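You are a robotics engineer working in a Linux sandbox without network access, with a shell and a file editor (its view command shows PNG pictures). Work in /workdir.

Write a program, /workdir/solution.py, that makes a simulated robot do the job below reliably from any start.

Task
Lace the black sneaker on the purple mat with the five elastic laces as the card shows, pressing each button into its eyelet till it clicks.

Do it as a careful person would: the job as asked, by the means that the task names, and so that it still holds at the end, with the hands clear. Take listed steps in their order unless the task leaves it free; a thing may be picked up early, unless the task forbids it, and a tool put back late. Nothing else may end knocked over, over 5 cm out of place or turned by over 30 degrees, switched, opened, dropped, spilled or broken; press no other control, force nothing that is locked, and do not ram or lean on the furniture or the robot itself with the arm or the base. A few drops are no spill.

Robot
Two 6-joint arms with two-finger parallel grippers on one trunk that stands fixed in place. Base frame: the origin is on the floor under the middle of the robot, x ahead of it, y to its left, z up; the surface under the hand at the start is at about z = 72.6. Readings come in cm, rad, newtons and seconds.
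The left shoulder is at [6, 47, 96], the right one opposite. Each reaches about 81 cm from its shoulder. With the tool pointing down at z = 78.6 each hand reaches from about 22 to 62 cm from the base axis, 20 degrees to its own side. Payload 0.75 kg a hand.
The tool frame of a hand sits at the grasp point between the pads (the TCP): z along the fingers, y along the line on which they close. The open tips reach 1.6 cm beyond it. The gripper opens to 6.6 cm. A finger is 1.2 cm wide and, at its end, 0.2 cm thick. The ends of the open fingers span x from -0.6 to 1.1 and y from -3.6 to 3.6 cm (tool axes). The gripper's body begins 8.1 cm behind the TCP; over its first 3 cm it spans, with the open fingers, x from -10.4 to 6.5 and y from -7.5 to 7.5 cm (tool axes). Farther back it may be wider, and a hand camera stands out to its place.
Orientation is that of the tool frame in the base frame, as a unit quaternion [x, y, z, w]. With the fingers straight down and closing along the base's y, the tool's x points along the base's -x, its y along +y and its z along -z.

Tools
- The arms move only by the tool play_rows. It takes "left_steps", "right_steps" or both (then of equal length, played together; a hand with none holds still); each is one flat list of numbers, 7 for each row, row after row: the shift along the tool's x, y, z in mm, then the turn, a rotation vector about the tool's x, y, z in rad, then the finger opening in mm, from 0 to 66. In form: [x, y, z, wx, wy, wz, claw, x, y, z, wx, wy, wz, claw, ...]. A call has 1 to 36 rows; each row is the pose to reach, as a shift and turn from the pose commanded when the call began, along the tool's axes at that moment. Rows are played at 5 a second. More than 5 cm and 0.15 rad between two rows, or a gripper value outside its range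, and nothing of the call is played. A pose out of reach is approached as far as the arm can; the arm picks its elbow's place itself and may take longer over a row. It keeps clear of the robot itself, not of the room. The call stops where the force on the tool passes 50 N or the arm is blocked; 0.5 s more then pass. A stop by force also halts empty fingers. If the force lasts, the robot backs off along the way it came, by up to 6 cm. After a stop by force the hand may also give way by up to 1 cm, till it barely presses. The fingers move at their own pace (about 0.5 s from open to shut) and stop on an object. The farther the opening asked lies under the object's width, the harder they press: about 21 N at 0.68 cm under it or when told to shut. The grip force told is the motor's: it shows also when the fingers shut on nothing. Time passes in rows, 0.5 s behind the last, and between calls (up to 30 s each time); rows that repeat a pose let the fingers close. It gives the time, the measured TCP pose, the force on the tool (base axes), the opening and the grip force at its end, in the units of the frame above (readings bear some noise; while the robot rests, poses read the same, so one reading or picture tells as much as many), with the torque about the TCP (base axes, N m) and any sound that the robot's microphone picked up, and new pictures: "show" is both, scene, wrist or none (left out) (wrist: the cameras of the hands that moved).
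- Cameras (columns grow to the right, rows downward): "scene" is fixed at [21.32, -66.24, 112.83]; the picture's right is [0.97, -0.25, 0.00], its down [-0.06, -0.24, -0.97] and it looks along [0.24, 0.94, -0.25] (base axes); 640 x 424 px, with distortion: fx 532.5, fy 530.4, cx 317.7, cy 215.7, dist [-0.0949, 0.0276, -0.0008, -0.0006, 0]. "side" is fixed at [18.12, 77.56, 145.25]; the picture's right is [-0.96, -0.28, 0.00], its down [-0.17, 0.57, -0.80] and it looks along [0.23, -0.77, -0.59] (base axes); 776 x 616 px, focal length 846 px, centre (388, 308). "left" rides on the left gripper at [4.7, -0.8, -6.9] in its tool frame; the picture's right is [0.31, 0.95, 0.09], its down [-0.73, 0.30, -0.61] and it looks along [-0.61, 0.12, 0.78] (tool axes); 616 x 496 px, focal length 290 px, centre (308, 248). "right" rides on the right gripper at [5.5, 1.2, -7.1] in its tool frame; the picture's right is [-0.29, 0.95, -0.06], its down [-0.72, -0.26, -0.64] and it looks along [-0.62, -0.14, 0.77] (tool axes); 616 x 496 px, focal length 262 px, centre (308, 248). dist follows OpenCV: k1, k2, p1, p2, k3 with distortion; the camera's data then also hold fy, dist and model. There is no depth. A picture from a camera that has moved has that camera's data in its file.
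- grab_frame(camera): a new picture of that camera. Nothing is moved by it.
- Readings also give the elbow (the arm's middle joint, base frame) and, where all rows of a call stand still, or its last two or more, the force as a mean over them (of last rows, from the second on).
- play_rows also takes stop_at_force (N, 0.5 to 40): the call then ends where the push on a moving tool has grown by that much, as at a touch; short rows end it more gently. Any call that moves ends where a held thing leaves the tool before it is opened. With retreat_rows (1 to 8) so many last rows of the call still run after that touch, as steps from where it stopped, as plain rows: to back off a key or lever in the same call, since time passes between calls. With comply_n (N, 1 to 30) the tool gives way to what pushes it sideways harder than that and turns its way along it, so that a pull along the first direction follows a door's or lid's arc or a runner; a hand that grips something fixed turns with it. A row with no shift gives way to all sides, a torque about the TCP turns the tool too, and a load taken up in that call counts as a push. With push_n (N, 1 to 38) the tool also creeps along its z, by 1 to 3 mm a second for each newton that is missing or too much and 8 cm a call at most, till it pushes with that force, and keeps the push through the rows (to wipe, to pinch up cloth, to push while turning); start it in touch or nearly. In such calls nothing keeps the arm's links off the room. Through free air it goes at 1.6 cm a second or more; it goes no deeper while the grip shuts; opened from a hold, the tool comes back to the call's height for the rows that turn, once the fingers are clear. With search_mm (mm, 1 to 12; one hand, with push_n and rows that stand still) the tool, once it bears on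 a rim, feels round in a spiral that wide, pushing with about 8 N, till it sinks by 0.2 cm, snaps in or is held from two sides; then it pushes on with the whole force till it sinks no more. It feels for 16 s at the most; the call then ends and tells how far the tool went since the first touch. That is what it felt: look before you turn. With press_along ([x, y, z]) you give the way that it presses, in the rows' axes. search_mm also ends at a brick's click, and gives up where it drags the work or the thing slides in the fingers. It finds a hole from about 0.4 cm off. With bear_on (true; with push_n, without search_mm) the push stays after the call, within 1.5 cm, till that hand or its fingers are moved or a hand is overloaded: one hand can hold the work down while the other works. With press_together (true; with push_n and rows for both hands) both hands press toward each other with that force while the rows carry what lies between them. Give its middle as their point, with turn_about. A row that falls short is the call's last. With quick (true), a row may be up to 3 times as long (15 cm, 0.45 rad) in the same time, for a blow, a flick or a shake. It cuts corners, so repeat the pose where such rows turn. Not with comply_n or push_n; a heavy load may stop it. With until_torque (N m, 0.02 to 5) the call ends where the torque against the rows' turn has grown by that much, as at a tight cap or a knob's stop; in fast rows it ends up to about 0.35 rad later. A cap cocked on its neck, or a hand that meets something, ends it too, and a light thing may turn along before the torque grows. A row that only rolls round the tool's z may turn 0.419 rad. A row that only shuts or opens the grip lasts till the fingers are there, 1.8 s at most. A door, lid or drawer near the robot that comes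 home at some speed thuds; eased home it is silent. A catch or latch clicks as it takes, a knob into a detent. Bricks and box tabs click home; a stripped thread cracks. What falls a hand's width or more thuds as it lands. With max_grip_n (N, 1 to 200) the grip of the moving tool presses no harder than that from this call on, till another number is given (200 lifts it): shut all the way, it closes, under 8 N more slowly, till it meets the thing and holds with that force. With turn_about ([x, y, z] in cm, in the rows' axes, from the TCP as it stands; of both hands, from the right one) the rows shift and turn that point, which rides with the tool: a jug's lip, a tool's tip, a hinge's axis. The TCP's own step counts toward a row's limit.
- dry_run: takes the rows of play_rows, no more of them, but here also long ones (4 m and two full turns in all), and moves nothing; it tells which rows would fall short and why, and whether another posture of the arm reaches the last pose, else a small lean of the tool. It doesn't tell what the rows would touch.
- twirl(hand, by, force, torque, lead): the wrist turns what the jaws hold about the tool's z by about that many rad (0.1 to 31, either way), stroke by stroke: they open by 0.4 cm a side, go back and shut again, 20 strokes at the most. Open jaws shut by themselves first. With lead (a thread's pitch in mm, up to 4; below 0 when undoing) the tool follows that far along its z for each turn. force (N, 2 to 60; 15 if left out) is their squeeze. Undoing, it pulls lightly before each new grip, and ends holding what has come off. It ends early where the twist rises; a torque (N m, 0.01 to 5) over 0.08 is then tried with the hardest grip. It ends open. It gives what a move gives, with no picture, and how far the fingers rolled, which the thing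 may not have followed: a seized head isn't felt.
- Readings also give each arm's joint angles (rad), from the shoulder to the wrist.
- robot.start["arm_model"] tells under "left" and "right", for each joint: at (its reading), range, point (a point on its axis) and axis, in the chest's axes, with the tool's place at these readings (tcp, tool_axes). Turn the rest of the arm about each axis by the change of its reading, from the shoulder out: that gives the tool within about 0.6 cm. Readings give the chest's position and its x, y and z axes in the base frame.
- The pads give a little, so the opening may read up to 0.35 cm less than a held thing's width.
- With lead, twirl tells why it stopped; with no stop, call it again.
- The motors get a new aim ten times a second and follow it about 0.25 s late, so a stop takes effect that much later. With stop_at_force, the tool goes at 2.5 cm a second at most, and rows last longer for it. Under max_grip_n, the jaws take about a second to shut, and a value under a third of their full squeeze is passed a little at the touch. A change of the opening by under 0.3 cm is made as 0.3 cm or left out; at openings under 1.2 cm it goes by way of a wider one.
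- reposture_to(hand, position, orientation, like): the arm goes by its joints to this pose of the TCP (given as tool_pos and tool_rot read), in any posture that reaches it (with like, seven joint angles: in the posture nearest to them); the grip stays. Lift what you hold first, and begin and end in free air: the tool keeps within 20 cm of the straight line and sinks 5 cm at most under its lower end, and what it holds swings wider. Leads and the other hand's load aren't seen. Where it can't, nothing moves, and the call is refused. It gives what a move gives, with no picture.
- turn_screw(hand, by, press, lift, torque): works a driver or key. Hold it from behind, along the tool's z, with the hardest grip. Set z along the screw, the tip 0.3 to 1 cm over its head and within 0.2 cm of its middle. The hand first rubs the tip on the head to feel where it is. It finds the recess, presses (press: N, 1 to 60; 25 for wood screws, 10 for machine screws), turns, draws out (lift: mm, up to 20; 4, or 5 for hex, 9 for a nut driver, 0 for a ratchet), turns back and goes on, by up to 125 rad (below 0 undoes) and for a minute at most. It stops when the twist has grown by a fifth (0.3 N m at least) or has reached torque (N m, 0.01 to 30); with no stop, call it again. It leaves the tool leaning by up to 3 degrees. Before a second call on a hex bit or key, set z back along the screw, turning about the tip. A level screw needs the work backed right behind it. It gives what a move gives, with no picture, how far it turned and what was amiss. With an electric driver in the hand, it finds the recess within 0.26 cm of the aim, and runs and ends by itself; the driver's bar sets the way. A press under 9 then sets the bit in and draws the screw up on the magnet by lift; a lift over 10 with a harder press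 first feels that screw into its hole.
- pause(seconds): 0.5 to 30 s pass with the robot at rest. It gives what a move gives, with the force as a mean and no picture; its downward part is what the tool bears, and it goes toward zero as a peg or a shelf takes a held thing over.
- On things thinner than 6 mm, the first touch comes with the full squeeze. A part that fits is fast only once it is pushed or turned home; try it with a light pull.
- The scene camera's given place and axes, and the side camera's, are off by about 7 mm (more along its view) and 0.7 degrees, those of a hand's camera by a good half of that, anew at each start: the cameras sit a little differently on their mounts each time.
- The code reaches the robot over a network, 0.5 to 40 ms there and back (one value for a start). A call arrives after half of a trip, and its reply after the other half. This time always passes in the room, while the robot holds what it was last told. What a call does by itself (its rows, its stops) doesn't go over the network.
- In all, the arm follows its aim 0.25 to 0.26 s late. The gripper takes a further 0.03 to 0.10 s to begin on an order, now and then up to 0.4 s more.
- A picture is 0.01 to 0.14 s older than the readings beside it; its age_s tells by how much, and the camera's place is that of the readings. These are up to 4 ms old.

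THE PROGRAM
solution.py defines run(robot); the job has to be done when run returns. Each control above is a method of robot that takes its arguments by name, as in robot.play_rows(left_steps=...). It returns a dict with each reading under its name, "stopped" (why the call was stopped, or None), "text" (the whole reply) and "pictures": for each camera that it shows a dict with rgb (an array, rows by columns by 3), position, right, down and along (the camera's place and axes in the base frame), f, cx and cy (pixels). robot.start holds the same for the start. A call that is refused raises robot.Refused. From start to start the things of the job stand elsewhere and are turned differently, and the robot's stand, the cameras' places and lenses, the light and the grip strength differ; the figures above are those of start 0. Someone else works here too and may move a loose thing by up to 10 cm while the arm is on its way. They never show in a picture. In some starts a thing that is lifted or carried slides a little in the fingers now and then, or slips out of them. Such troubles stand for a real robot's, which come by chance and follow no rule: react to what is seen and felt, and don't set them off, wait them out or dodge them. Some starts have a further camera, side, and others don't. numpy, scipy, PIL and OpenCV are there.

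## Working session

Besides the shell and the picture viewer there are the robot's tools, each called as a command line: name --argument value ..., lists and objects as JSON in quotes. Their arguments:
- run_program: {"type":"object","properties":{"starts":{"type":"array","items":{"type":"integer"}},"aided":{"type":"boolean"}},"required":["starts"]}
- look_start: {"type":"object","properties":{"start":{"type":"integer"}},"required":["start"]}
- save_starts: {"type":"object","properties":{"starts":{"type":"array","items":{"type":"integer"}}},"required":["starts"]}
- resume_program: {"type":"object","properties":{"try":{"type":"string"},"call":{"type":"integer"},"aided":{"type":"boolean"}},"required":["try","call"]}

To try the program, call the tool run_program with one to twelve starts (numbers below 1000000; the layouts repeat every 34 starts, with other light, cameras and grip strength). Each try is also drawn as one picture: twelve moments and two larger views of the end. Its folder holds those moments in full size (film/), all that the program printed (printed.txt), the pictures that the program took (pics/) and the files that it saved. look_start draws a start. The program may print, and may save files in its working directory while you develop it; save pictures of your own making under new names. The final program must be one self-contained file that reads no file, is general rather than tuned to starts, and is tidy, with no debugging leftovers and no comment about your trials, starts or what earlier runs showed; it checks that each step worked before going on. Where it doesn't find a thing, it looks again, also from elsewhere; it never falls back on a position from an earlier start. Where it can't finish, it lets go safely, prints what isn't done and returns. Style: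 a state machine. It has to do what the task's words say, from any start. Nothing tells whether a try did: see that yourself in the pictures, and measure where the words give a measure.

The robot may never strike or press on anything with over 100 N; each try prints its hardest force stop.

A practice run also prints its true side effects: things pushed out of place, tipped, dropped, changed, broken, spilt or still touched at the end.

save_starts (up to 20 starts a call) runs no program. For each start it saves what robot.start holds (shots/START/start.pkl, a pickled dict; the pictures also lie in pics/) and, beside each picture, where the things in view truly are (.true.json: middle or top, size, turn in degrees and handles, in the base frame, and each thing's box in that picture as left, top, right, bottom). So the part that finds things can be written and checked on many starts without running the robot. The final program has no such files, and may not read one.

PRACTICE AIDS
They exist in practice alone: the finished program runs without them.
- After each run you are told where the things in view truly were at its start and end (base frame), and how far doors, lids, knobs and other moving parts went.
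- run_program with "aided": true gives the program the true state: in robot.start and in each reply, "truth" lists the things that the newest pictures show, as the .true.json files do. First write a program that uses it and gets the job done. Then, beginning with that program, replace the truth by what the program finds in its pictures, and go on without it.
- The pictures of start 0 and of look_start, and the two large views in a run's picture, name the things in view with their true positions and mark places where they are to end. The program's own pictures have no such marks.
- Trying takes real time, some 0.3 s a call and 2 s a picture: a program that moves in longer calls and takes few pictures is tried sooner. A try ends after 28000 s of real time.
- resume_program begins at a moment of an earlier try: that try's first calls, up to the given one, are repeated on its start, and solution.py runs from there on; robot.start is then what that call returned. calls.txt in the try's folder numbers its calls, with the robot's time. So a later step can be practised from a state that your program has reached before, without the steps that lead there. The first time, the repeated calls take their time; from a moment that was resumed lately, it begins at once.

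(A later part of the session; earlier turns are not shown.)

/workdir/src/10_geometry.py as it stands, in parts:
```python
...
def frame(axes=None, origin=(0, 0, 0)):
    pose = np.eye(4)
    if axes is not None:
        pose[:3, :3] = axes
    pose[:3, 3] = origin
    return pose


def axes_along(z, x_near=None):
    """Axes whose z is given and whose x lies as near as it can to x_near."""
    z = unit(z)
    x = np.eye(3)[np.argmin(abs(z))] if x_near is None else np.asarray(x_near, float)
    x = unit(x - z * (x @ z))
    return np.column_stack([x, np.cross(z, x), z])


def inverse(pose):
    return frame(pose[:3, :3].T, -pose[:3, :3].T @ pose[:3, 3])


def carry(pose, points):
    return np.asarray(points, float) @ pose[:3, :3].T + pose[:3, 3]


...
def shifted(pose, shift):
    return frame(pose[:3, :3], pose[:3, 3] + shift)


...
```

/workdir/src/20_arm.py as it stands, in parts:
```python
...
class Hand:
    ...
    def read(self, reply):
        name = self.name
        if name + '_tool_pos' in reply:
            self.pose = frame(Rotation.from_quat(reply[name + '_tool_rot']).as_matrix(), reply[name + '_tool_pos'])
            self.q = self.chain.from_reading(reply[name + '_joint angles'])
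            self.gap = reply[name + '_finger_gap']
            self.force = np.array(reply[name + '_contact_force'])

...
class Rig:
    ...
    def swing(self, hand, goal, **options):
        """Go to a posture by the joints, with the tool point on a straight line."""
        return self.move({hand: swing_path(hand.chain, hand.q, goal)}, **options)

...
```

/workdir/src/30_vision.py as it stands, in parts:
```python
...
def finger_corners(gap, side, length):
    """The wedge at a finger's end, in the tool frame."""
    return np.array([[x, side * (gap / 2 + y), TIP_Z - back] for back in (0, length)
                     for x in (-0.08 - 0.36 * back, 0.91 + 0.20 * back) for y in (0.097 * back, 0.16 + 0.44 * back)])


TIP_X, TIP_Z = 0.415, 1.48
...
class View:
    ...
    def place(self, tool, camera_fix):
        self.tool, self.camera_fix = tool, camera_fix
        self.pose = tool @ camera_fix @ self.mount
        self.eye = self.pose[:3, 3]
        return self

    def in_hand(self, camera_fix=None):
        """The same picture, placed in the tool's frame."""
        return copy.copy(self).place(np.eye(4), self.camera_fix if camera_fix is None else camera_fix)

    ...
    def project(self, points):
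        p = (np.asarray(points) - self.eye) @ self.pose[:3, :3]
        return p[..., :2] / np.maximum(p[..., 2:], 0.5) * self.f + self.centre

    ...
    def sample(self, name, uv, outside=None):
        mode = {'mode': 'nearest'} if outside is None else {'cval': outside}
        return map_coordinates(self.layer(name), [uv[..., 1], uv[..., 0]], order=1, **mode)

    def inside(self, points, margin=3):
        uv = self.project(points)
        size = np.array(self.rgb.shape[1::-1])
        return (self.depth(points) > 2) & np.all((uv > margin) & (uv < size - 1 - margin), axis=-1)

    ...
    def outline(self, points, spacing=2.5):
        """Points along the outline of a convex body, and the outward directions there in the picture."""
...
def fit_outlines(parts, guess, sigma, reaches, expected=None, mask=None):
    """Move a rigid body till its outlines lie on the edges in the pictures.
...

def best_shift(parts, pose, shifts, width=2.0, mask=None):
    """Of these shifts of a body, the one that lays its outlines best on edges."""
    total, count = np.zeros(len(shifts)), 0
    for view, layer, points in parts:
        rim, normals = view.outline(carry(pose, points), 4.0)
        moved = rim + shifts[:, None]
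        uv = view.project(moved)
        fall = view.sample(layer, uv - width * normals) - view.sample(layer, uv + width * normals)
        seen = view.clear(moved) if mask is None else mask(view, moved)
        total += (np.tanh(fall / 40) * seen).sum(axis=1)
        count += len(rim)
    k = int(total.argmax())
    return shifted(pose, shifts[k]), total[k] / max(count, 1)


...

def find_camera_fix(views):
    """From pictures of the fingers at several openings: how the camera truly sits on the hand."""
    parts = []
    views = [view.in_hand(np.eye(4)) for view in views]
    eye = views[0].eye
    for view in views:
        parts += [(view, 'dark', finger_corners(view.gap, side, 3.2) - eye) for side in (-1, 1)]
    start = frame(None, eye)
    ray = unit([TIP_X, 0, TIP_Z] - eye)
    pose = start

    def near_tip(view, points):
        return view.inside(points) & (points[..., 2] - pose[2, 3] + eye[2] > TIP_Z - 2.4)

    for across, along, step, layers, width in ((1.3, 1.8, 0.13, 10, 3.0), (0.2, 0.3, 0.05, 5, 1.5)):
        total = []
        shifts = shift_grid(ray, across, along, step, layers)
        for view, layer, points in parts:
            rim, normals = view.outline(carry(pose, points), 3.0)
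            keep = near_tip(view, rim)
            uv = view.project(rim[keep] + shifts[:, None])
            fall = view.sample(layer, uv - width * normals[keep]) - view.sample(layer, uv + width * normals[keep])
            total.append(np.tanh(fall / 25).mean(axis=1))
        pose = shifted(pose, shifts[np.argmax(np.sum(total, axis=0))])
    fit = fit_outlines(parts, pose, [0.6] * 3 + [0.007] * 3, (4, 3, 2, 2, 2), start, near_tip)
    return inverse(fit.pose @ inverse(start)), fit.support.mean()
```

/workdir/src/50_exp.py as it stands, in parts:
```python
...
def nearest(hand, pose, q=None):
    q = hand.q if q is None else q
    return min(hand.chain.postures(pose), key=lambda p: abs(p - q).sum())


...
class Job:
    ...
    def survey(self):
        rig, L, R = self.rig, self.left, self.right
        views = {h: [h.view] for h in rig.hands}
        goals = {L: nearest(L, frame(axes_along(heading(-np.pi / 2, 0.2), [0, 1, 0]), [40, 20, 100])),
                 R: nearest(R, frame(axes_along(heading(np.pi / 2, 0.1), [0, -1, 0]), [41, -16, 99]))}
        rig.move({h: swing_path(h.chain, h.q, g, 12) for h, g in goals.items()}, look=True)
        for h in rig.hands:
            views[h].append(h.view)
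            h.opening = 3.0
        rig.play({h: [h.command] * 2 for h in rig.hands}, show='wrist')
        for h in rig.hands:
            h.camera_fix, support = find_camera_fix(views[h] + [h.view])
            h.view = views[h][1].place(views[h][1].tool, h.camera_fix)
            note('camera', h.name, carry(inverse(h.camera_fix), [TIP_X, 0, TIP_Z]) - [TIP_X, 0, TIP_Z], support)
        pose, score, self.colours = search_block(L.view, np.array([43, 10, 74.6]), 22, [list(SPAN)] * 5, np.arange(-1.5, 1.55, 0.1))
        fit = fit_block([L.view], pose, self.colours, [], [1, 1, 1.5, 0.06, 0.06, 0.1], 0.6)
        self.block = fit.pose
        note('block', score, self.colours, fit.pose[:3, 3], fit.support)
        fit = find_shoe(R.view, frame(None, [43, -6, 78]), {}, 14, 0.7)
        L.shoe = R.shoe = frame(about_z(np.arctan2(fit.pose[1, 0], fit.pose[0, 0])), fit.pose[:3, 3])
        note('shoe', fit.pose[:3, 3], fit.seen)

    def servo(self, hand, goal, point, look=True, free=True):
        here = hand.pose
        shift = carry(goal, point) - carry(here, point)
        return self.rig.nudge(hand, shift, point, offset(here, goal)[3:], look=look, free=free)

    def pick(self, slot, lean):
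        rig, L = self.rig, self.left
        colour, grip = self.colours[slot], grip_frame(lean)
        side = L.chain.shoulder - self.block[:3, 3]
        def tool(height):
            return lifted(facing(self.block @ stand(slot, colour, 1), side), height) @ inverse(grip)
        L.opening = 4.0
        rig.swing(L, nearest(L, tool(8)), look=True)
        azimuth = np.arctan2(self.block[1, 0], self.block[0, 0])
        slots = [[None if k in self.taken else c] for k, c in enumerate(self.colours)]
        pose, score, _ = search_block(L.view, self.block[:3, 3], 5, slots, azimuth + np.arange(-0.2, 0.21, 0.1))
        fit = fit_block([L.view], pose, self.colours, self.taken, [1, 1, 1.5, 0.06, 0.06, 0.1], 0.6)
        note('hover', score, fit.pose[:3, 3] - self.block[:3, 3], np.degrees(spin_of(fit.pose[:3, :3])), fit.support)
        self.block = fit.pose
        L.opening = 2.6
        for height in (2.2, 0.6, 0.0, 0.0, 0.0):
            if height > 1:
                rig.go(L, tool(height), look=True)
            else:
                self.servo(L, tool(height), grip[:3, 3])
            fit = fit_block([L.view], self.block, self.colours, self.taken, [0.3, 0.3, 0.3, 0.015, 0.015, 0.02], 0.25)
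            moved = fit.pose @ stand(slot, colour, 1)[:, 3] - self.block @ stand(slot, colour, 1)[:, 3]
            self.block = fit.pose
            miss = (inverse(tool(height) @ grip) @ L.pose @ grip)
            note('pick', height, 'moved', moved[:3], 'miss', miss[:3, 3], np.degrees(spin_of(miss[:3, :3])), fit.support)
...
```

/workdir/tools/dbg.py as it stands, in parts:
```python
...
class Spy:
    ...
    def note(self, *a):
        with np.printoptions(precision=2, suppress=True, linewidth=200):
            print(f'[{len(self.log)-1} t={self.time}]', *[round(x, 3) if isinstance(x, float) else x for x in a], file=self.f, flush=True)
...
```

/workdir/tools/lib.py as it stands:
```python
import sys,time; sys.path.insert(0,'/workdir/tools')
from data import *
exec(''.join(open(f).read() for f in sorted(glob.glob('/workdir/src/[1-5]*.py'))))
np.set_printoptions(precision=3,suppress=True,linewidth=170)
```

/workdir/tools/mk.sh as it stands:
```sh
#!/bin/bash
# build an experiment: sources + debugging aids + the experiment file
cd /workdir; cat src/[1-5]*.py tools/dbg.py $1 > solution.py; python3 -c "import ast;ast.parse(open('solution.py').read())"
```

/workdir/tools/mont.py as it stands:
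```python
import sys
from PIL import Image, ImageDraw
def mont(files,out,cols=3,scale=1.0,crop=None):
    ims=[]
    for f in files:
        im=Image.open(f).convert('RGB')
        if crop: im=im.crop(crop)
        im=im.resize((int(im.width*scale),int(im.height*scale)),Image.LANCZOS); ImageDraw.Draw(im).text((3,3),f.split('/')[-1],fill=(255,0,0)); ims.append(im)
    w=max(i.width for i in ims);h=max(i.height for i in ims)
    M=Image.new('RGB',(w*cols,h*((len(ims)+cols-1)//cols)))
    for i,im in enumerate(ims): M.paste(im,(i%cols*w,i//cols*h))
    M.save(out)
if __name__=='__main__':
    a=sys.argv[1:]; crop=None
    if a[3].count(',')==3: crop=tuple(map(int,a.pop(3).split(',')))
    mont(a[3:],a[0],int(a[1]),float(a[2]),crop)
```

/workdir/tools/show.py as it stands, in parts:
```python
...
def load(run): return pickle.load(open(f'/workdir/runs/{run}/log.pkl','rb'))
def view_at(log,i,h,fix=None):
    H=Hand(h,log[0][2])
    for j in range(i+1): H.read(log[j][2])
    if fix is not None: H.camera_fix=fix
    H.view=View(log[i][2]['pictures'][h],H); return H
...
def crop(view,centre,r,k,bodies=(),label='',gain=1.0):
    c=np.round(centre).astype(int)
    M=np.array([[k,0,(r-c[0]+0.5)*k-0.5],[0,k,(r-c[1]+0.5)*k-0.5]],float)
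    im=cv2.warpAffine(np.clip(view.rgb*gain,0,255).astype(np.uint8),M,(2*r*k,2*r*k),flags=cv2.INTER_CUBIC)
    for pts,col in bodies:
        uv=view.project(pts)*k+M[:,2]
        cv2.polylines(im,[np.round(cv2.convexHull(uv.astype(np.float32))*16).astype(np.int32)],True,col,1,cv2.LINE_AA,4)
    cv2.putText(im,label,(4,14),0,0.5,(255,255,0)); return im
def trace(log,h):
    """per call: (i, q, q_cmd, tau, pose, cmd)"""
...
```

View /workdir/view/m.png

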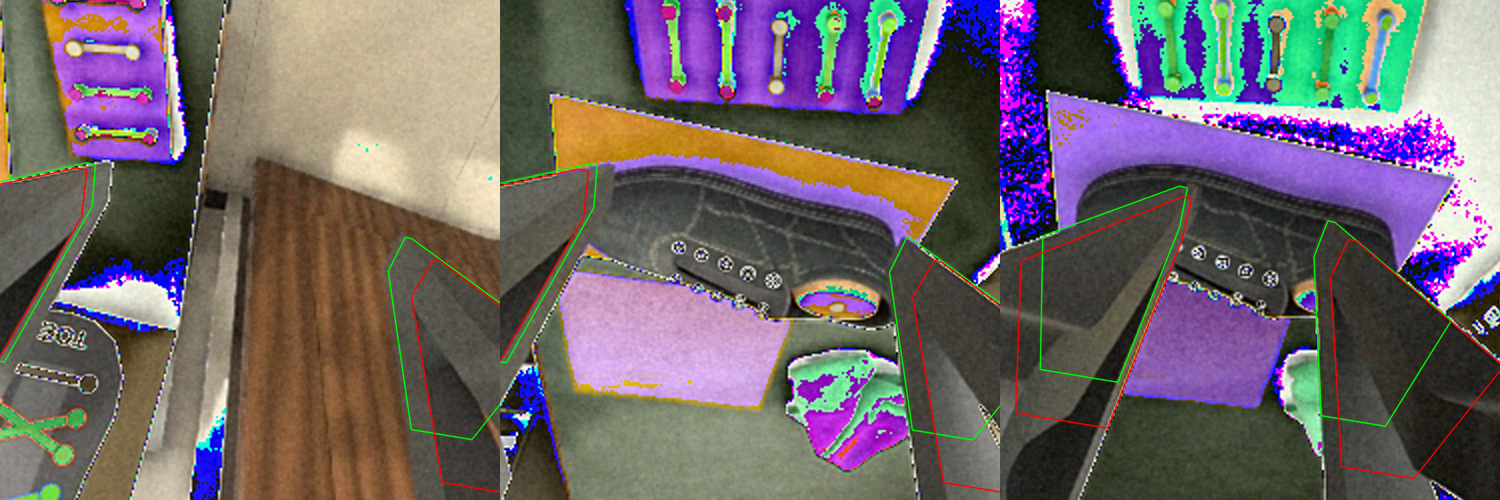

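```bash
cd /workdir && sed -i 's/np.clip(view.rgb\*gain,0,255)/np.clip(view.rgb*float(gain),0,255)/' tools/show.py && python3 - <<'EOF'
p='/workdir/src/30_vision.py'; s=open(p).read()
a=s.index('def best_shift')
s=s[:a]+'''def find_camera_fix(views):
    """From pictures of the open fingers: how the camera truly sits on the hand, and how well that fits."""
    views = [view.in_hand(np.eye(4)) for view in views]
    eye = views[0].eye
    start = frame(None, eye)
    parts = [(view, 'dark', finger_corners(view.gap, side, 3.2) - eye) for view in views for side in (-1, 1)]
    axes = axes_along([TIP_X, 0, TIP_Z] - eye)
    ticks = np.arange(-1.3, 1.31, 0.1)
    across = np.array(list(itertools.product(ticks, ticks))) @ axes[:, :2].T
    found = []
    for depth in np.arange(-2.0, 2.01, 0.2):
        total = np.zeros(len(across))
        for view, layer, points in parts:
            rim, normals = view.outline(points + eye + depth * axes[:, 2], 5.0)
            keep = rim[:, 2] - depth * axes[2, 2] > TIP_Z - 2.4
            uv = view.project(rim[keep] + across[:, None])
            fall = view.sample(layer, uv - 2.5 * normals[keep]) - view.sample(layer, uv + 2.5 * normals[keep])
            total += np.tanh(fall / 50).mean(axis=1)
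        found.append((total.max(), shifted(start, depth * axes[:, 2] + across[total.argmax()])))
    fits = []
    for _, pose in sorted(found, key=lambda f: -f[0])[:6]:
        def near_tip(view, points, lift=pose[2, 3] - eye[2]):
            return view.inside(points) & (points[..., 2] - lift > TIP_Z - 2.4)
        fits.append(fit_outlines(parts, pose, [0.6] * 3 + [0.007] * 3, (4, 3, 2, 2, 2), start, near_tip))
    fit = max(fits, key=lambda f: f.support.mean())
    return inverse(fit.pose @ inverse(start)), min(fit.support[0::2].max(), fit.support[1::2].max())


'''
open(p,'w').write(s)
EOF
cat > tools/t_cal.py <<'EOF'
exec(open('tools/show.py').read())
for run in [f'007_start{s}' for s in (1,2,9,19,28,29)]+['008_start9','010_start9']:
    log=load(run)
    for h in ('left','right'):
        vs=[view_at(log,i,h).view for i in (0,1,2)]; o=[]
        for pick in ((0,),(1,),(2,),(0,1),(0,1,2)):
            t=time.time(); F,sup=find_camera_fix([vs[k] for k in pick]); tip=carry(inverse(F),[TIP_X,0,TIP_Z])-[TIP_X,0,TIP_Z]
            o.append(f'{tip.round(2)} {sup:.2f}')
        print(run,h,' | '.join(o),round(time.time()-t,1))
EOF
python3 tools/t_cal.py
```

```text
007_start1 left [-0.11 -0.01  0.02] 0.59 | [-0.09 -0.02  0.02] 0.96 | [-0.09 -0.02 -0.07] 0.72 | [-0.1  -0.01  0.03] 0.96 | [-0.1  -0.02  0.02] 0.96 0.3
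007_start1 right [-0.25  0.08  0.72] 0.85 | [-0.24  0.08  0.76] 0.69 | [-0.25  0.08  0.64] 0.48 | [-0.25  0.08  0.74] 0.84 | [-0.25  0.08  0.73] 0.85 0.3
007_start2 left [ 0.23  0.25 -0.89] 0.83 | [ 0.23  0.29 -0.92] 0.94 | [ 0.25  0.27 -0.96] 0.78 | [ 0.24  0.28 -0.93] 0.89 | [ 0.22  0.27 -0.9 ] 0.90 0.3
007_start2 right [0.15 0.39 0.64] 0.98 | [0.13 0.39 0.62] 0.88 | [0.14 0.37 0.59] 0.92 | [0.14 0.39 0.63] 1.00 | [0.15 0.39 0.6 ] 1.00 0.3
007_start9 left [-0.55 -0.06  0.71] 0.64 | [-0.55 -0.03  0.64] 0.81 | [-0.55 -0.04  0.64] 0.44 | [-0.54 -0.04  0.65] 1.00 | [-0.54 -0.03  0.65] 1.00 0.3
007_start9 right [ 0.24  0.08 -0.76] 1.00 | [ 0.24  0.07 -0.73] 0.61 | [ 0.38  0.24 -2.23] 0.40 | [ 0.25  0.08 -0.75] 1.00 | [ 0.25  0.07 -0.76] 1.00 0.3
007_start19 left [-0.65 -0.02  0.44] 0.93 | [-0.65 -0.06  0.43] 1.00 | [-0.65 -0.08  0.47] 0.82 | [-0.65 -0.04  0.45] 1.00 | [-0.66 -0.07  0.48] 0.98 0.3
007_start19 right [-0.51  0.07  0.78] 1.00 | [-0.54  0.01  0.77] 0.82 | [-0.54  0.03  0.73] 0.89 | [-0.51  0.05  0.76] 0.97 | [-0.54  0.03  0.76] 0.93 0.3
007_start28 left [-0.16  0.26  0.4 ] 0.98 | [ 0.09 -0.01 -0.22] 0.72 | [0.04 0.19 0.1 ] 0.58 | [-0.13  0.27  0.37] 0.87 | [-0.12  0.27  0.4 ] 0.88 0.3
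007_start28 right [ 0.3   0.01 -0.07] 0.98 | [ 0.36  0.   -0.1 ] 0.70 | [ 0.33 -0.01 -0.11] 0.61 | [ 0.31  0.01 -0.09] 0.98 | [ 0.33  0.   -0.12] 0.95 0.3
007_start29 left [-0.34  0.1   0.64] 1.00 | [-0.35  0.14  0.6 ] 0.82 | [-0.33  0.1   0.55] 0.84 | [-0.34  0.12  0.61] 1.00 | [-0.34  0.11  0.6 ] 0.97 0.3
007_start29 right [ 0.11  0.85 -0.63] 0.80 | [ 0.13  0.81 -0.6 ] 0.98 | [ 0.14  0.81 -0.61] 0.92 | [ 0.12  0.83 -0.6 ] 0.73 | [ 0.12  0.82 -0.58] 0.97 0.3
008_start9 left [-0.55 -0.06  0.71] 0.64 | [-0.54 -0.01  0.63] 0.75 | [-0.47 -0.12 -0.96] 0.44 | [-0.54 -0.03  0.64] 0.72 | [-0.54 -0.04  0.65] 0.74 0.3
008_start9 right [ 0.24  0.08 -0.76] 1.00 | [ 0.24  0.06 -0.73] 0.70 | [ 0.45  0.24 -1.27] 0.45 | [ 0.25  0.07 -0.75] 1.00 | [ 0.25  0.07 -0.76] 0.99 0.3
010_start9 left [-0.55 -0.06  0.71] 0.64 | [-0.55 -0.02  0.63] 0.75 | [-0.45 -0.14 -0.9 ] 0.44 | [-0.55 -0.04  0.65] 0.71 | [-0.56 -0.05  0.67] 0.75 0.3
010_start9 right [ 0.24  0.08 -0.76] 1.00 | [ 0.25  0.05 -0.73] 0.70 | [ 0.43  0.23 -1.28] 0.42 | [ 0.25  0.07 -0.75] 1.00 | [ 0.25  0.07 -0.76] 0.99 0.3
```

```bash
cd /workdir && python3 - <<'EOF'
p='/workdir/src/50_exp.py'; s=open(p).read()
a=s.index("        for h in rig.hands:\n            views[h].append"); b=s.index("        pose, score, self.colours")
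s=s[:a]+'''        for h in rig.hands:
            h.finger_views = views[h]
            self.calibrate(h)
'''+s[b:]
s=s.replace('''    def servo(self''','''    def calibrate(self, h):
        h.finger_views.append(h.view)
        h.camera_fix, support = find_camera_fix(h.finger_views)
        h.view.place(h.view.tool, h.camera_fix)
        note('camera', h.name, carry(inverse(h.camera_fix), [TIP_X, 0, TIP_Z]) - [TIP_X, 0, TIP_Z], support)

    def servo(self''')
s=s.replace('''        L.opening = 4.0
        rig.swing(L, nearest(L, tool(8)), look=True)
''','''        L.opening = 6.6
        rig.swing(L, nearest(L, tool(8)), look=True)
        self.calibrate(L)
''')
s=s.replace("for height in (2.2, 0.6, 0.0, 0.0, 0.0):\n            if height > 1:","for height in (3, 1.5, 0.5, 0.0, 0.0, 0.0):\n            if height > 2:")
open(p,'w').write(s)
EOF
tools/mk.sh tools/e6.py
```

```text
(no output)
```

run_program --starts '[9]' --aided true

```text
start 9: the program ran to its end; ended at 47 s after 34 calls; force stops 0; side effects: lasted sneaker is still touched; blue lace a is still touched; blue lace is still touched; picture: runs/011_start9/film.png
truly, at the start (base frame, cm): white elastic lace middle [41.6, 13.3, 74.2]; white lace button middle [41.2, 15.4, 74.0], turned -80.0 degrees; white lace button middle [42.0, 11.2, 74.0], turned -80.0 degrees; orange elastic lace middle [34.7, 12.0, 74.2]; orange lace button middle [34.2, 14.6, 74.0], turned -80.0 degrees; orange lace button middle [35.2, 9.5, 74.0], turned -80.0 degrees; orange elastic lace middle [45.0, 14.0, 74.2]; orange lace button middle [44.6, 16.5, 74.0], turned -80.0 degrees; orange lace button middle [45.5, 11.4, 74.0], turned -80.0 degrees; blue elastic lace middle [48.5, 14.6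, 74.2]; blue lace button middle [48.0, 17.3, 74.0], turned -80.0 degrees; blue lace button middle [49.0, 11.9, 74.0], turned -80.0 degrees; blue elastic lace middle [38.2, 12.7, 74.2]; blue lace button middle [37.7, 15.3, 74.0], turned -80.0 degrees; blue lace button middle [38.6, 10.0, 74.0], turned -80.0 degrees; lace block middle [41.6, 13.3, 72.9], turned -80.0 degrees
truly, at the end (base frame, cm): white elastic lace middle [41.5, 13.4, 74.2]; white lace button middle [41.1, 15.5, 74.0], turned -83.0 degrees; white lace button middle [41.9, 11.4, 74.0], turned -81.0 degrees; orange elastic lace middle [34.6, 12.1, 74.2]; orange lace button middle [34.2, 14.6, 74.0], turned -77.0 degrees; orange lace button middle [35.1, 9.6, 74.0], turned -78.0 degrees; orange elastic lace middle [45.0, 14.1, 74.2]; orange lace button middle [44.5, 16.6, 74.0], turned -80.0 degrees; orange lace button middle [45.5, 11.6, 74.0], turned -80.0 degrees; blue elastic lace middle [48.4, 14.7, 74.1]; blue lace button middle [47.9, 17.4, 74.0], turned -80.0 degrees; blue lace button middle [48.9, 12.0, 74.0], turned -80.0 degrees; blue elastic lace middle [37.0, 0.9, 77.7]; blue lace button middle [37.1, -0.8, 79.6], turned -45.0 degrees; blue lace button middle [36.6, 2.4, 75.3], turned -110.0 degrees; lasted sneaker middle [42.6, -3.2, 77.4], turned 176.0 degrees
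```

```bash
cd /workdir && tail -n +5 runs/011_start9/debug.txt | cut -c1-260
```

```text
[3 t=10.5] camera left [-0.55 -0.03  0.65] 0.953
[3 t=10.5] hover 0.661 [ 0.93  1.55 -0.54] [-0.57  2.06 14.77] [0.87 0.84 0.77 0.91 0.61 0.57 0.86 0.89 0.85 0.76]
[4 t=12.2] pick 3 moved [0.46 0.21 0.08] miss [ 0.12 -0.3  -0.01] [ 0.17 -0.15 -0.24] [0.87 0.85 0.88 1.   0.44 0.6  0.92 1.   0.75 0.  ]
[5 t=13.4] pick 1.5 moved [0.09 0.01 0.01] miss [ 0.15 -0.12 -0.01] [-0.18  0.02 -0.09] [0.86 0.83 0.72 0.   0.   0.54 1.   1.   1.   0.  ]
[6 t=14.4] pick 0.5 moved [ 0.06  0.04 -0.02] miss [-0.   -0.09 -0.12] [-0.24 -0.24 -0.01] [0.89 0.87 0.72 0.   0.   0.5  0.   1.   1.   0.  ]
[7 t=15.5] pick 0.0 moved [0.   0.01 0.01] miss [-0.1  -0.08 -0.04] [-0.27 -0.42  0.02] [0.88 0.76 0.72 0.   0.   0.54 0.   1.   0.   0.  ]
[8 t=16.3] pick 0.0 moved [ 0.02 -0.02  0.  ] miss [-0.02  0.02  0.02] [-0.32 -0.28  0.01] [0.88 0.83 0.75 0.   0.   0.55 0.   1.   0.   0.  ]
[9 t=17.7] shut [-0.06  0.09 -0.01  0.    0.01  0.01] block [ 0.07 -0.09  0.01  0.   -0.    0.01] [0.88 0.87 0.65 0.   0.   0.5  0.   0.   1.   0.  ]
[9 t=17.7] seen [ 0.12 -0.06  1.27] [ 0.12 19.91  0.57]
[9 t=17.7] held 0.99 [-0.09  0.06  0.08] [ 0.19  0.48 -0.  ] [0.91] [22]
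[10 t=21.7] lifted 0.99 [-0.08  0.09  0.05] [ 0.91 -5.93 -0.02] [1.] [24]
[12 t=27.0] shoe [ 1.35  1.34 -1.64] [-0.47  1.58  3.75] [1.   1.   1.   0.92 0.83 1.   1.   0.83 0.75 0.67]
[13 t=28.9] h4 tip [ 0.48  0.22 -3.66] [-0.17 -0.23  0.49] shoe [0.44 0.01 0.32] F [-0.27 -1.9  -3.88] held [ 0.04  0.06 -0.05] -5.0 []
[14 t=29.9] h1.8 tip [ 0.12  0.14 -1.78] [-0.   -0.03  0.22] shoe [ 0.04 -0.02  0.05] F [ 7.22  8.83 -5.18] held [ 0.08  0.05 -0.08] -7.0 []
[15 t=30.7] h1.3 tip [-0.07  0.03 -1.26] [0.37 0.02 0.31] shoe [-0.07  0.02  0.06] F [ 8.41  9.44 -6.08] held [-0.05  0.08  0.01] -6.0 []
[16 t=31.5] h1.0 tip [-0.08  0.06 -1.12] [-0.05 -0.15 -0.22] shoe [ 0.07 -0.02 -0.05] F [ 7.81 11.5  -3.7 ] held [-0.    0.04 -0.03] -5.0 []
[17 t=32.3] h0.85 tip [-0.07 -0.16 -1.13] [ 0.47 -0.07 -0.04] shoe [ 0.12 -0.05 -0.07] F [-0.21 -1.43 -3.82] held [ 0.03  0.04 -0.03] -4.0 []
[18 t=33.1] h0.65 tip [-0.14 -0.2  -0.66] [ 0.06 -0.42  0.14] shoe [-0.1   0.1   0.04] F [ 2.16  0.96 -5.53] held [0.01 0.09 0.03] -4.0 []
[19 t=34.0] h0.45 tip [-0.   -0.09 -0.55] [-0.09 -0.27  0.28] shoe [ 0.03 -0.02  0.02] F [-0.67 -0.23 -3.63] held [-0.04  0.08  0.01] -5.0 []
[20 t=34.8] h0.25 tip [-0.1  -0.07 -0.49] [ 0.13 -0.25  0.05] shoe [-0.03  0.03  0.02] F [ 6.01  7.04 -7.93] held [-0.01  0.08  0.02] -6.0 []
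[21 t=35.6] h0.05 tip [-0.07 -0.05 -0.5 ] [ 0.48 -0.05  0.35] shoe [ 0.09 -0.07 -0.05] F [ 4.13  5.66 -9.92] held [-0.03  0.08  0.02] -1.0 []
[22 t=36.4] p0.3 tip [-0.06 -0.05 -0.4 ] [ 0.06 -0.08  0.31] shoe [ 0.02 -0.   -0.02] F [  6.88   9.69 -13.2 ] held [-0.05  0.07 -0.01] -7.0 []
[23 t=37.1] p0.6 tip [-0.12 -0.04 -0.2 ] [-0.22  0.68  1.09] shoe [-0.05 -0.   -0.03] F [  8.8   10.97 -14.69] held [ 0.04  0.04 -0.04] -3.0 []
[24 t=37.9] p0.9 tip [-0.07  0.03 -0.19] [-0.93  1.13  1.45] shoe [ 0.1  -0.08 -0.15] F [ 10.77  13.01 -18.06] held [-0.04  0.06  0.06] -0.0 ['heard: snap']
[25 t=38.7] p1.2 tip [-0.1  -0.   -0.17] [-1.29  0.8   1.11] shoe [ 0.02  0.01 -0.01] F [ 12.94  15.57 -23.26] held [-0.02  0.04  0.03] -2.0 []
[26 t=39.5] p1.6 tip [-0.09 -0.03 -0.08] [-1.44  0.78  0.96] shoe [ 0.07 -0.05 -0.02] F [ 19.03  19.36 -28.05] held [-0.03  0.07 -0.06] -2.0 []
[27 t=40.3] p2.0 tip [-0.12 -0.06 -0.05] [-1.75  0.65  0.81] shoe [0.01 0.   0.01] F [ 18.61  19.6  -32.09] held [-0.02  0.07 -0.07] -3.0 []
[28 t=41.1] p2.5 tip [-0.15 -0.04 -0.07] [-1.43  0.22  1.26] shoe [ 0.15 -0.29 -0.01] F [ 19.79  19.27 -35.27] held [-0.02  0.06 -0.05] -2.0 []
[29 t=42.1] pull0.2 tip [-0.1  -0.05 -0.09] [-0.82  0.4  -0.38] shoe [-0.06 -0.03 -0.01] F [ -8.49 -12.72   9.92] held [ 0.    0.06 -0.09] -2.0 []
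[30 t=42.9] pull0.4 tip [-0.04 -0.04 -0.08] [-0.8   0.61 -0.16] shoe [0.03 0.02 0.03] F [-10.64 -13.78  12.98] held [-0.03  0.06 -0.11] -2.0 []
[31 t=43.7] pull0.6 tip [ 0.06  0.01 -0.22] [-1.51  0.94 -0.42] shoe [ 0.04  0.16 -0.1 ] F [-8.34 -9.66 13.3 ] held [-0.04  0.07 -0.09] -0.0 []
[32 t=44.7] pull1 tip [ 0.28  0.1  -0.52] [-2.25  2.13 -0.95] shoe [ 0.15  0.11 -0.21] F [-10.73 -12.84  14.52] held [-0.01  0.05 -0.06] 4.0 []
[33 t=45.7] pull1.5 tip [ 0.3   0.13 -0.59] [-3.21  2.76 -1.24] shoe [-0.    0.18 -0.06] F [-10.69 -12.96  15.19] held [-0.01  0.03 -0.09] 2.0 []
[34 t=46.9] pull2 tip [ 0.79  0.21 -1.29] [-6.33  3.74 -1.79] shoe [ 0.49  0.23 -0.49] F [-10.78 -12.15  15.81] held [-0.04  0.07 -0.08] -2.0 []
[34 t=46.9] [('blue lace button', [47.9, 17.4, 74.0], 0), ('blue lace button', [48.9, 12.0, 74.0], 0), ('blue lace button', [37.1, -0.8, 79.6], 12), ('blue lace button', [36.6, 2.4, 75.3], 44)]
```

```bash
cd /workdir && cat > tools/t2.py <<'EOF'
exec(open('tools/show.py').read())
np.set_printoptions(precision=1)
log=load('011_start9'); T=trace(log,'left')
for a,b in zip(T[11:],T[12:]):
    print(b[0],'dq',(b[1]-a[1])*1e3,'lag',(b[2]-b[1])*1e3,'tau',b[3])
print(b[1]); print({k:v for k,v in log[24][2].items() if k not in log[23][2]})
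EOF
python3 tools/t2.py; P=runs/011_start9/pics; python3 tools/mont.py view/m.png 4 1.5 190,70,440,290 $(ls $P/*left.png | sed -n '12,13p;16p;18p;20p;24p;28p;34p')
```

```text
13 dq [  64.  115.   36.   28. -139.  -42.] lag [ 0.2  5.1  8.2 -4.8 -6.8 -0.3] tau [-0.7 -2.  -1.3  0.2 -0.1  0. ]
14 dq [  9.  52. -33.  11. -18. -16.] lag [ 1.3  6.7 -8.3 -7.9 -8.5  3.3] tau [ 1.1  0.3  3.5 -0.4  2.4 -0.1]
15 dq [  2.  16. -12.   0.  -3.  -2.] lag [  0.5   2.4   0.1   2.6 -18.7  -7.6] tau [ 0.8  0.2  3.7 -0.4  2.4 -0.1]
16 dq [ 0.  5. -4.  5.  0. -7.] lag [-3.6  6.3 -4.7 -2.5 -4.5 -4.1] tau [ 1.7  1.2  4.3 -0.3  2.3  0. ]
17 dq [  0.   4.  -1.   2. -14.  -1.] lag [-1.1  7.6  4.1 -6.7 -2.9  3.1] tau [-0.5 -2.  -1.2  0.1 -0.   0. ]
18 dq [ 2.  7.  0.  2. -7.  0.] lag [-1.2  9.9  1.7  0.8 -4.3 -5.5] tau [-0.4 -2.  -0.3 -0.   0.5 -0. ]
19 dq [ 0.  0.  3. -2.  0.  1.] lag [  1.5   7.9   9.  -10.    0.8   2.7] tau [ 0.  -2.2 -1.3  0.2 -0.3 -0.1]
20 dq [ 3.  2.  0. -5. -4.  4.] lag [ 0.  11.1  0.3 -4.  -9.3 -7.9] tau [ 0.6 -1.6  1.9 -0.   1.8  0.1]
21 dq [ 0.  1. -2.  3. -1. -2.] lag [  0.9  14.8   3.9  -7.4 -12.8  -1.8] tau [ 0.7 -3.1  0.5  0.1  1.4 -0. ]
22 dq [ 2.  2.  0.  4. -4. -3.] lag [ -0.6  20.3   1.1  -7.6 -12.9  -3. ] tau [ 1.3 -3.6  1.7  0.1  2.3  0. ]
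23 dq [ 0.  7. -5.  1.  0. -2.] lag [ -0.1  20.9   3.1  -4.8 -16.9  -5.2] tau [ 1.1 -3.8  2.2 -0.1  2.5 -0. ]
24 dq [ 0.  5. -1.  4. -3. -4.] lag [  0.4  23.4   1.1  -5.1 -17.9  -5.4] tau [ 1.  -4.8  2.5 -0.1  2.9 -0. ]
25 dq [ 0.  2. -2.  2.  0. -3.] lag [  0.9  29.1   0.   -3.3 -21.8  -6.5] tau [ 1.1 -6.7  2.5 -0.1  3.4 -0. ]
26 dq [ 0.  4. -4.  3. -2. -4.] lag [  1.5  35.3  -0.3  -1.3 -24.8  -8.1] tau [ 0.3 -7.3  4.1 -0.3  4.2  0. ]
27 dq [ 0.  1. -1.  4.  2. -5.] lag [  2.2  44.5  -3.8  -0.3 -31.8  -8.5] tau [ 0.6 -9.1  3.4 -0.3  4.6 -0. ]
28 dq [  0.   7. -11.   5.  -4.  -5.] lag [  3.   50.5   1.3   1.  -33.9 -10.3] tau [ -0.1 -10.4   3.   -0.3   4.6   0. ]
29 dq [  2.  -5.   7. -12.  -9. -12.] lag [ -1.2 -38.   10.5  -4.2  -3.2  -8.6] tau [-1.8  1.3 -3.4  0.3 -2.4  0.1]
30 dq [ 0.  0.  2. -2. -1.  5.] lag [ -2.1 -46.2  16.9  -4.7  -5.4  -1.7] tau [-1.4  2.  -3.9  0.3 -2.9 -0. ]
31 dq [ 0. -5.  7.  2.  3. -2.] lag [ -3.3 -45.1  11.7  -6.2   4.   -1.4] tau [-0.7  3.1 -2.2  0.1 -2.4 -0. ]
32 dq [ 0. -5. 10.  3.  4. -2.] lag [ -1.4 -51.8  12.9  -7.8  -7.2   2.6] tau [-0.8  3.1 -3.1  0.1 -2.6 -0.1]
33 dq [ 0. -6.  9.  7. -2.  0.] lag [ -0.9 -55.8  19.1   5.1 -15.1  -8.6] tau [-0.9  3.4 -3.1  0.1 -2.8 -0.1]
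34 dq [  3. -14.  30.  16. -12.  -8.] lag [ -4.4 -60.    7.5  -3.6  -6.6  -0.7] tau [-0.5  4.1 -2.5  0.2 -2.3 -0. ]
[-1.1  0.7  1.5  0.6  0.6 -1.4]
{'heard': 'snap'}
```

View /workdir/view/m.png

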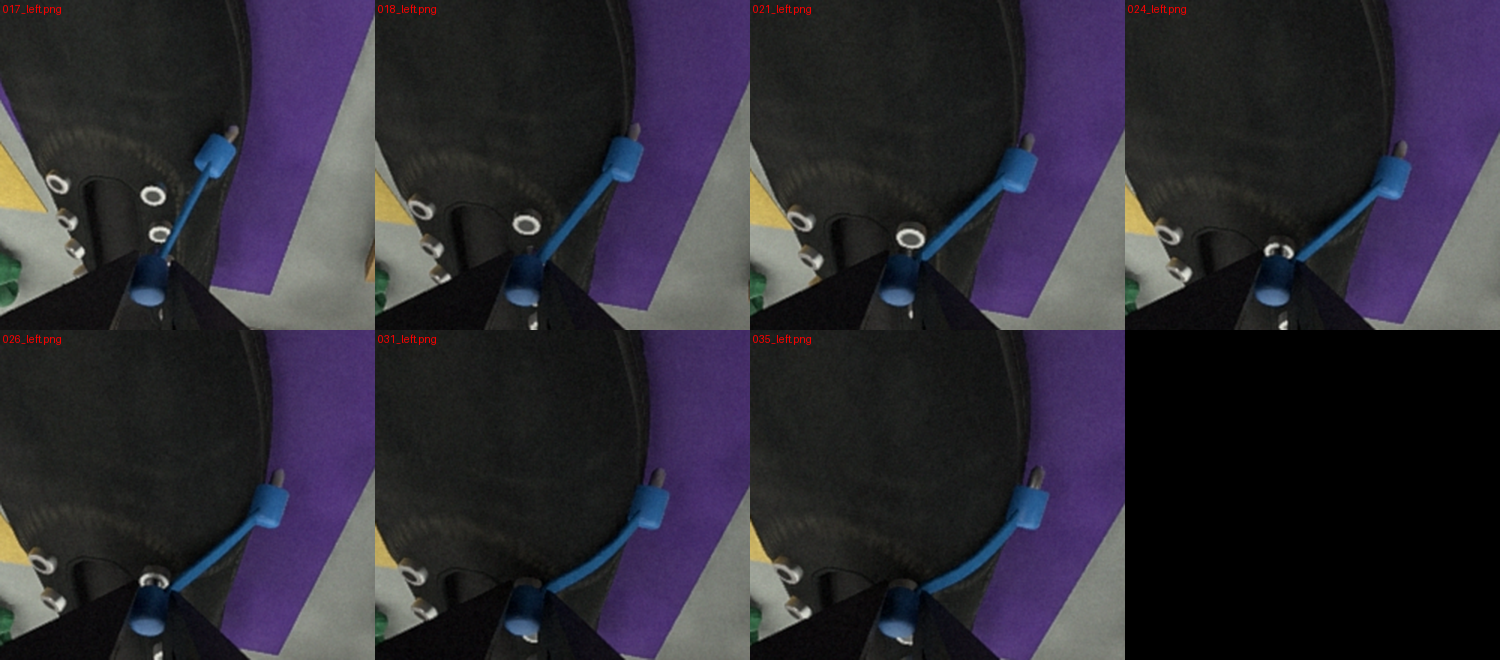

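```bash
cd /workdir && cat > tools/t2.py <<'EOF'
exec(open('tools/show.py').read())
for run in ('008_start9','011_start9'):
    log=load(run)
    for i,(n,kw,rep) in enumerate(log[:19]):
        if i>8 and rep.get('truth'): print(run,i,rep['time_s'],[(t['centre'],t['tilt'],t['yaw']) for t in rep['truth'] if t['name']=='blue lace button' and t['centre'][2]>74.5])
EOF
python3 tools/t2.py
```

```text
008_start9 9 17.3 []
008_start9 10 18.7 []
008_start9 11 22.5 [([39.4, 10.3, 81.9], 1, -76.0), ([39.5, 10.4, 76.9], 157, -72.0)]
008_start9 12 24.2 [([39.6, 10.7, 90.6], 1, -75.0), ([39.5, 10.6, 85.7], 175, -72.0)]
008_start9 13 28.2 [([42.0, 3.9, 91.0], 34, -5.0), ([42.0, 4.0, 86.0], 179, -71.0)]
008_start9 14 30.0 [([44.3, 0.8, 85.2], 34, -4.0), ([44.0, 1.3, 80.2], 177, -71.0)]
008_start9 15 31.2 [([44.6, -0.7, 83.0], 34, -4.0), ([44.5, 0.3, 78.1], 165, -80.0)]
008_start9 16 32.0 [([44.7, -0.6, 82.6], 34, -4.0), ([44.6, 0.4, 77.7], 171, -88.0)]
008_start9 17 32.8 [([44.7, -0.7, 82.6], 35, -4.0), ([44.7, 0.4, 77.7], 169, -100.0)]
008_start9 18 33.8 [([44.7, -0.6, 82.2], 34, -3.0), ([44.7, 0.5, 77.2], 172, -104.0)]
011_start9 9 17.7 []
011_start9 10 21.7 [([39.5, 10.4, 81.9], 1, -73.0), ([39.7, 10.4, 76.9], 149, -71.0)]
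011_start9 11 23.5 [([39.6, 10.6, 90.7], 1, -72.0), ([39.6, 10.6, 85.8], 174, -69.0)]
011_start9 12 27.0 [([33.8, -1.8, 89.9], 16, -46.0), ([33.8, -1.7, 84.9], 178, -69.0)]
011_start9 13 28.9 [([36.1, -0.8, 83.0], 13, -45.0), ([36.0, 0.5, 77.7], 36, 43.0)]
011_start9 14 29.9 [([36.7, -1.3, 81.3], 13, -45.0), ([36.2, 1.1, 76.4], 30, -19.0)]
011_start9 15 30.7 [([36.9, -1.5, 80.9], 13, -45.0), ([36.5, 1.2, 76.1], 31, -60.0)]
011_start9 16 31.5 [([36.9, -1.5, 80.7], 13, -44.0), ([36.6, 1.3, 76.0], 31, -80.0)]
011_start9 17 32.3 [([37.0, -1.8, 80.6], 14, -45.0), ([36.5, 1.2, 76.1], 32, -67.0)]
011_start9 18 33.1 [([37.0, -1.8, 80.2], 14, -45.0), ([36.8, 1.3, 75.7], 32, -105.0)]
```

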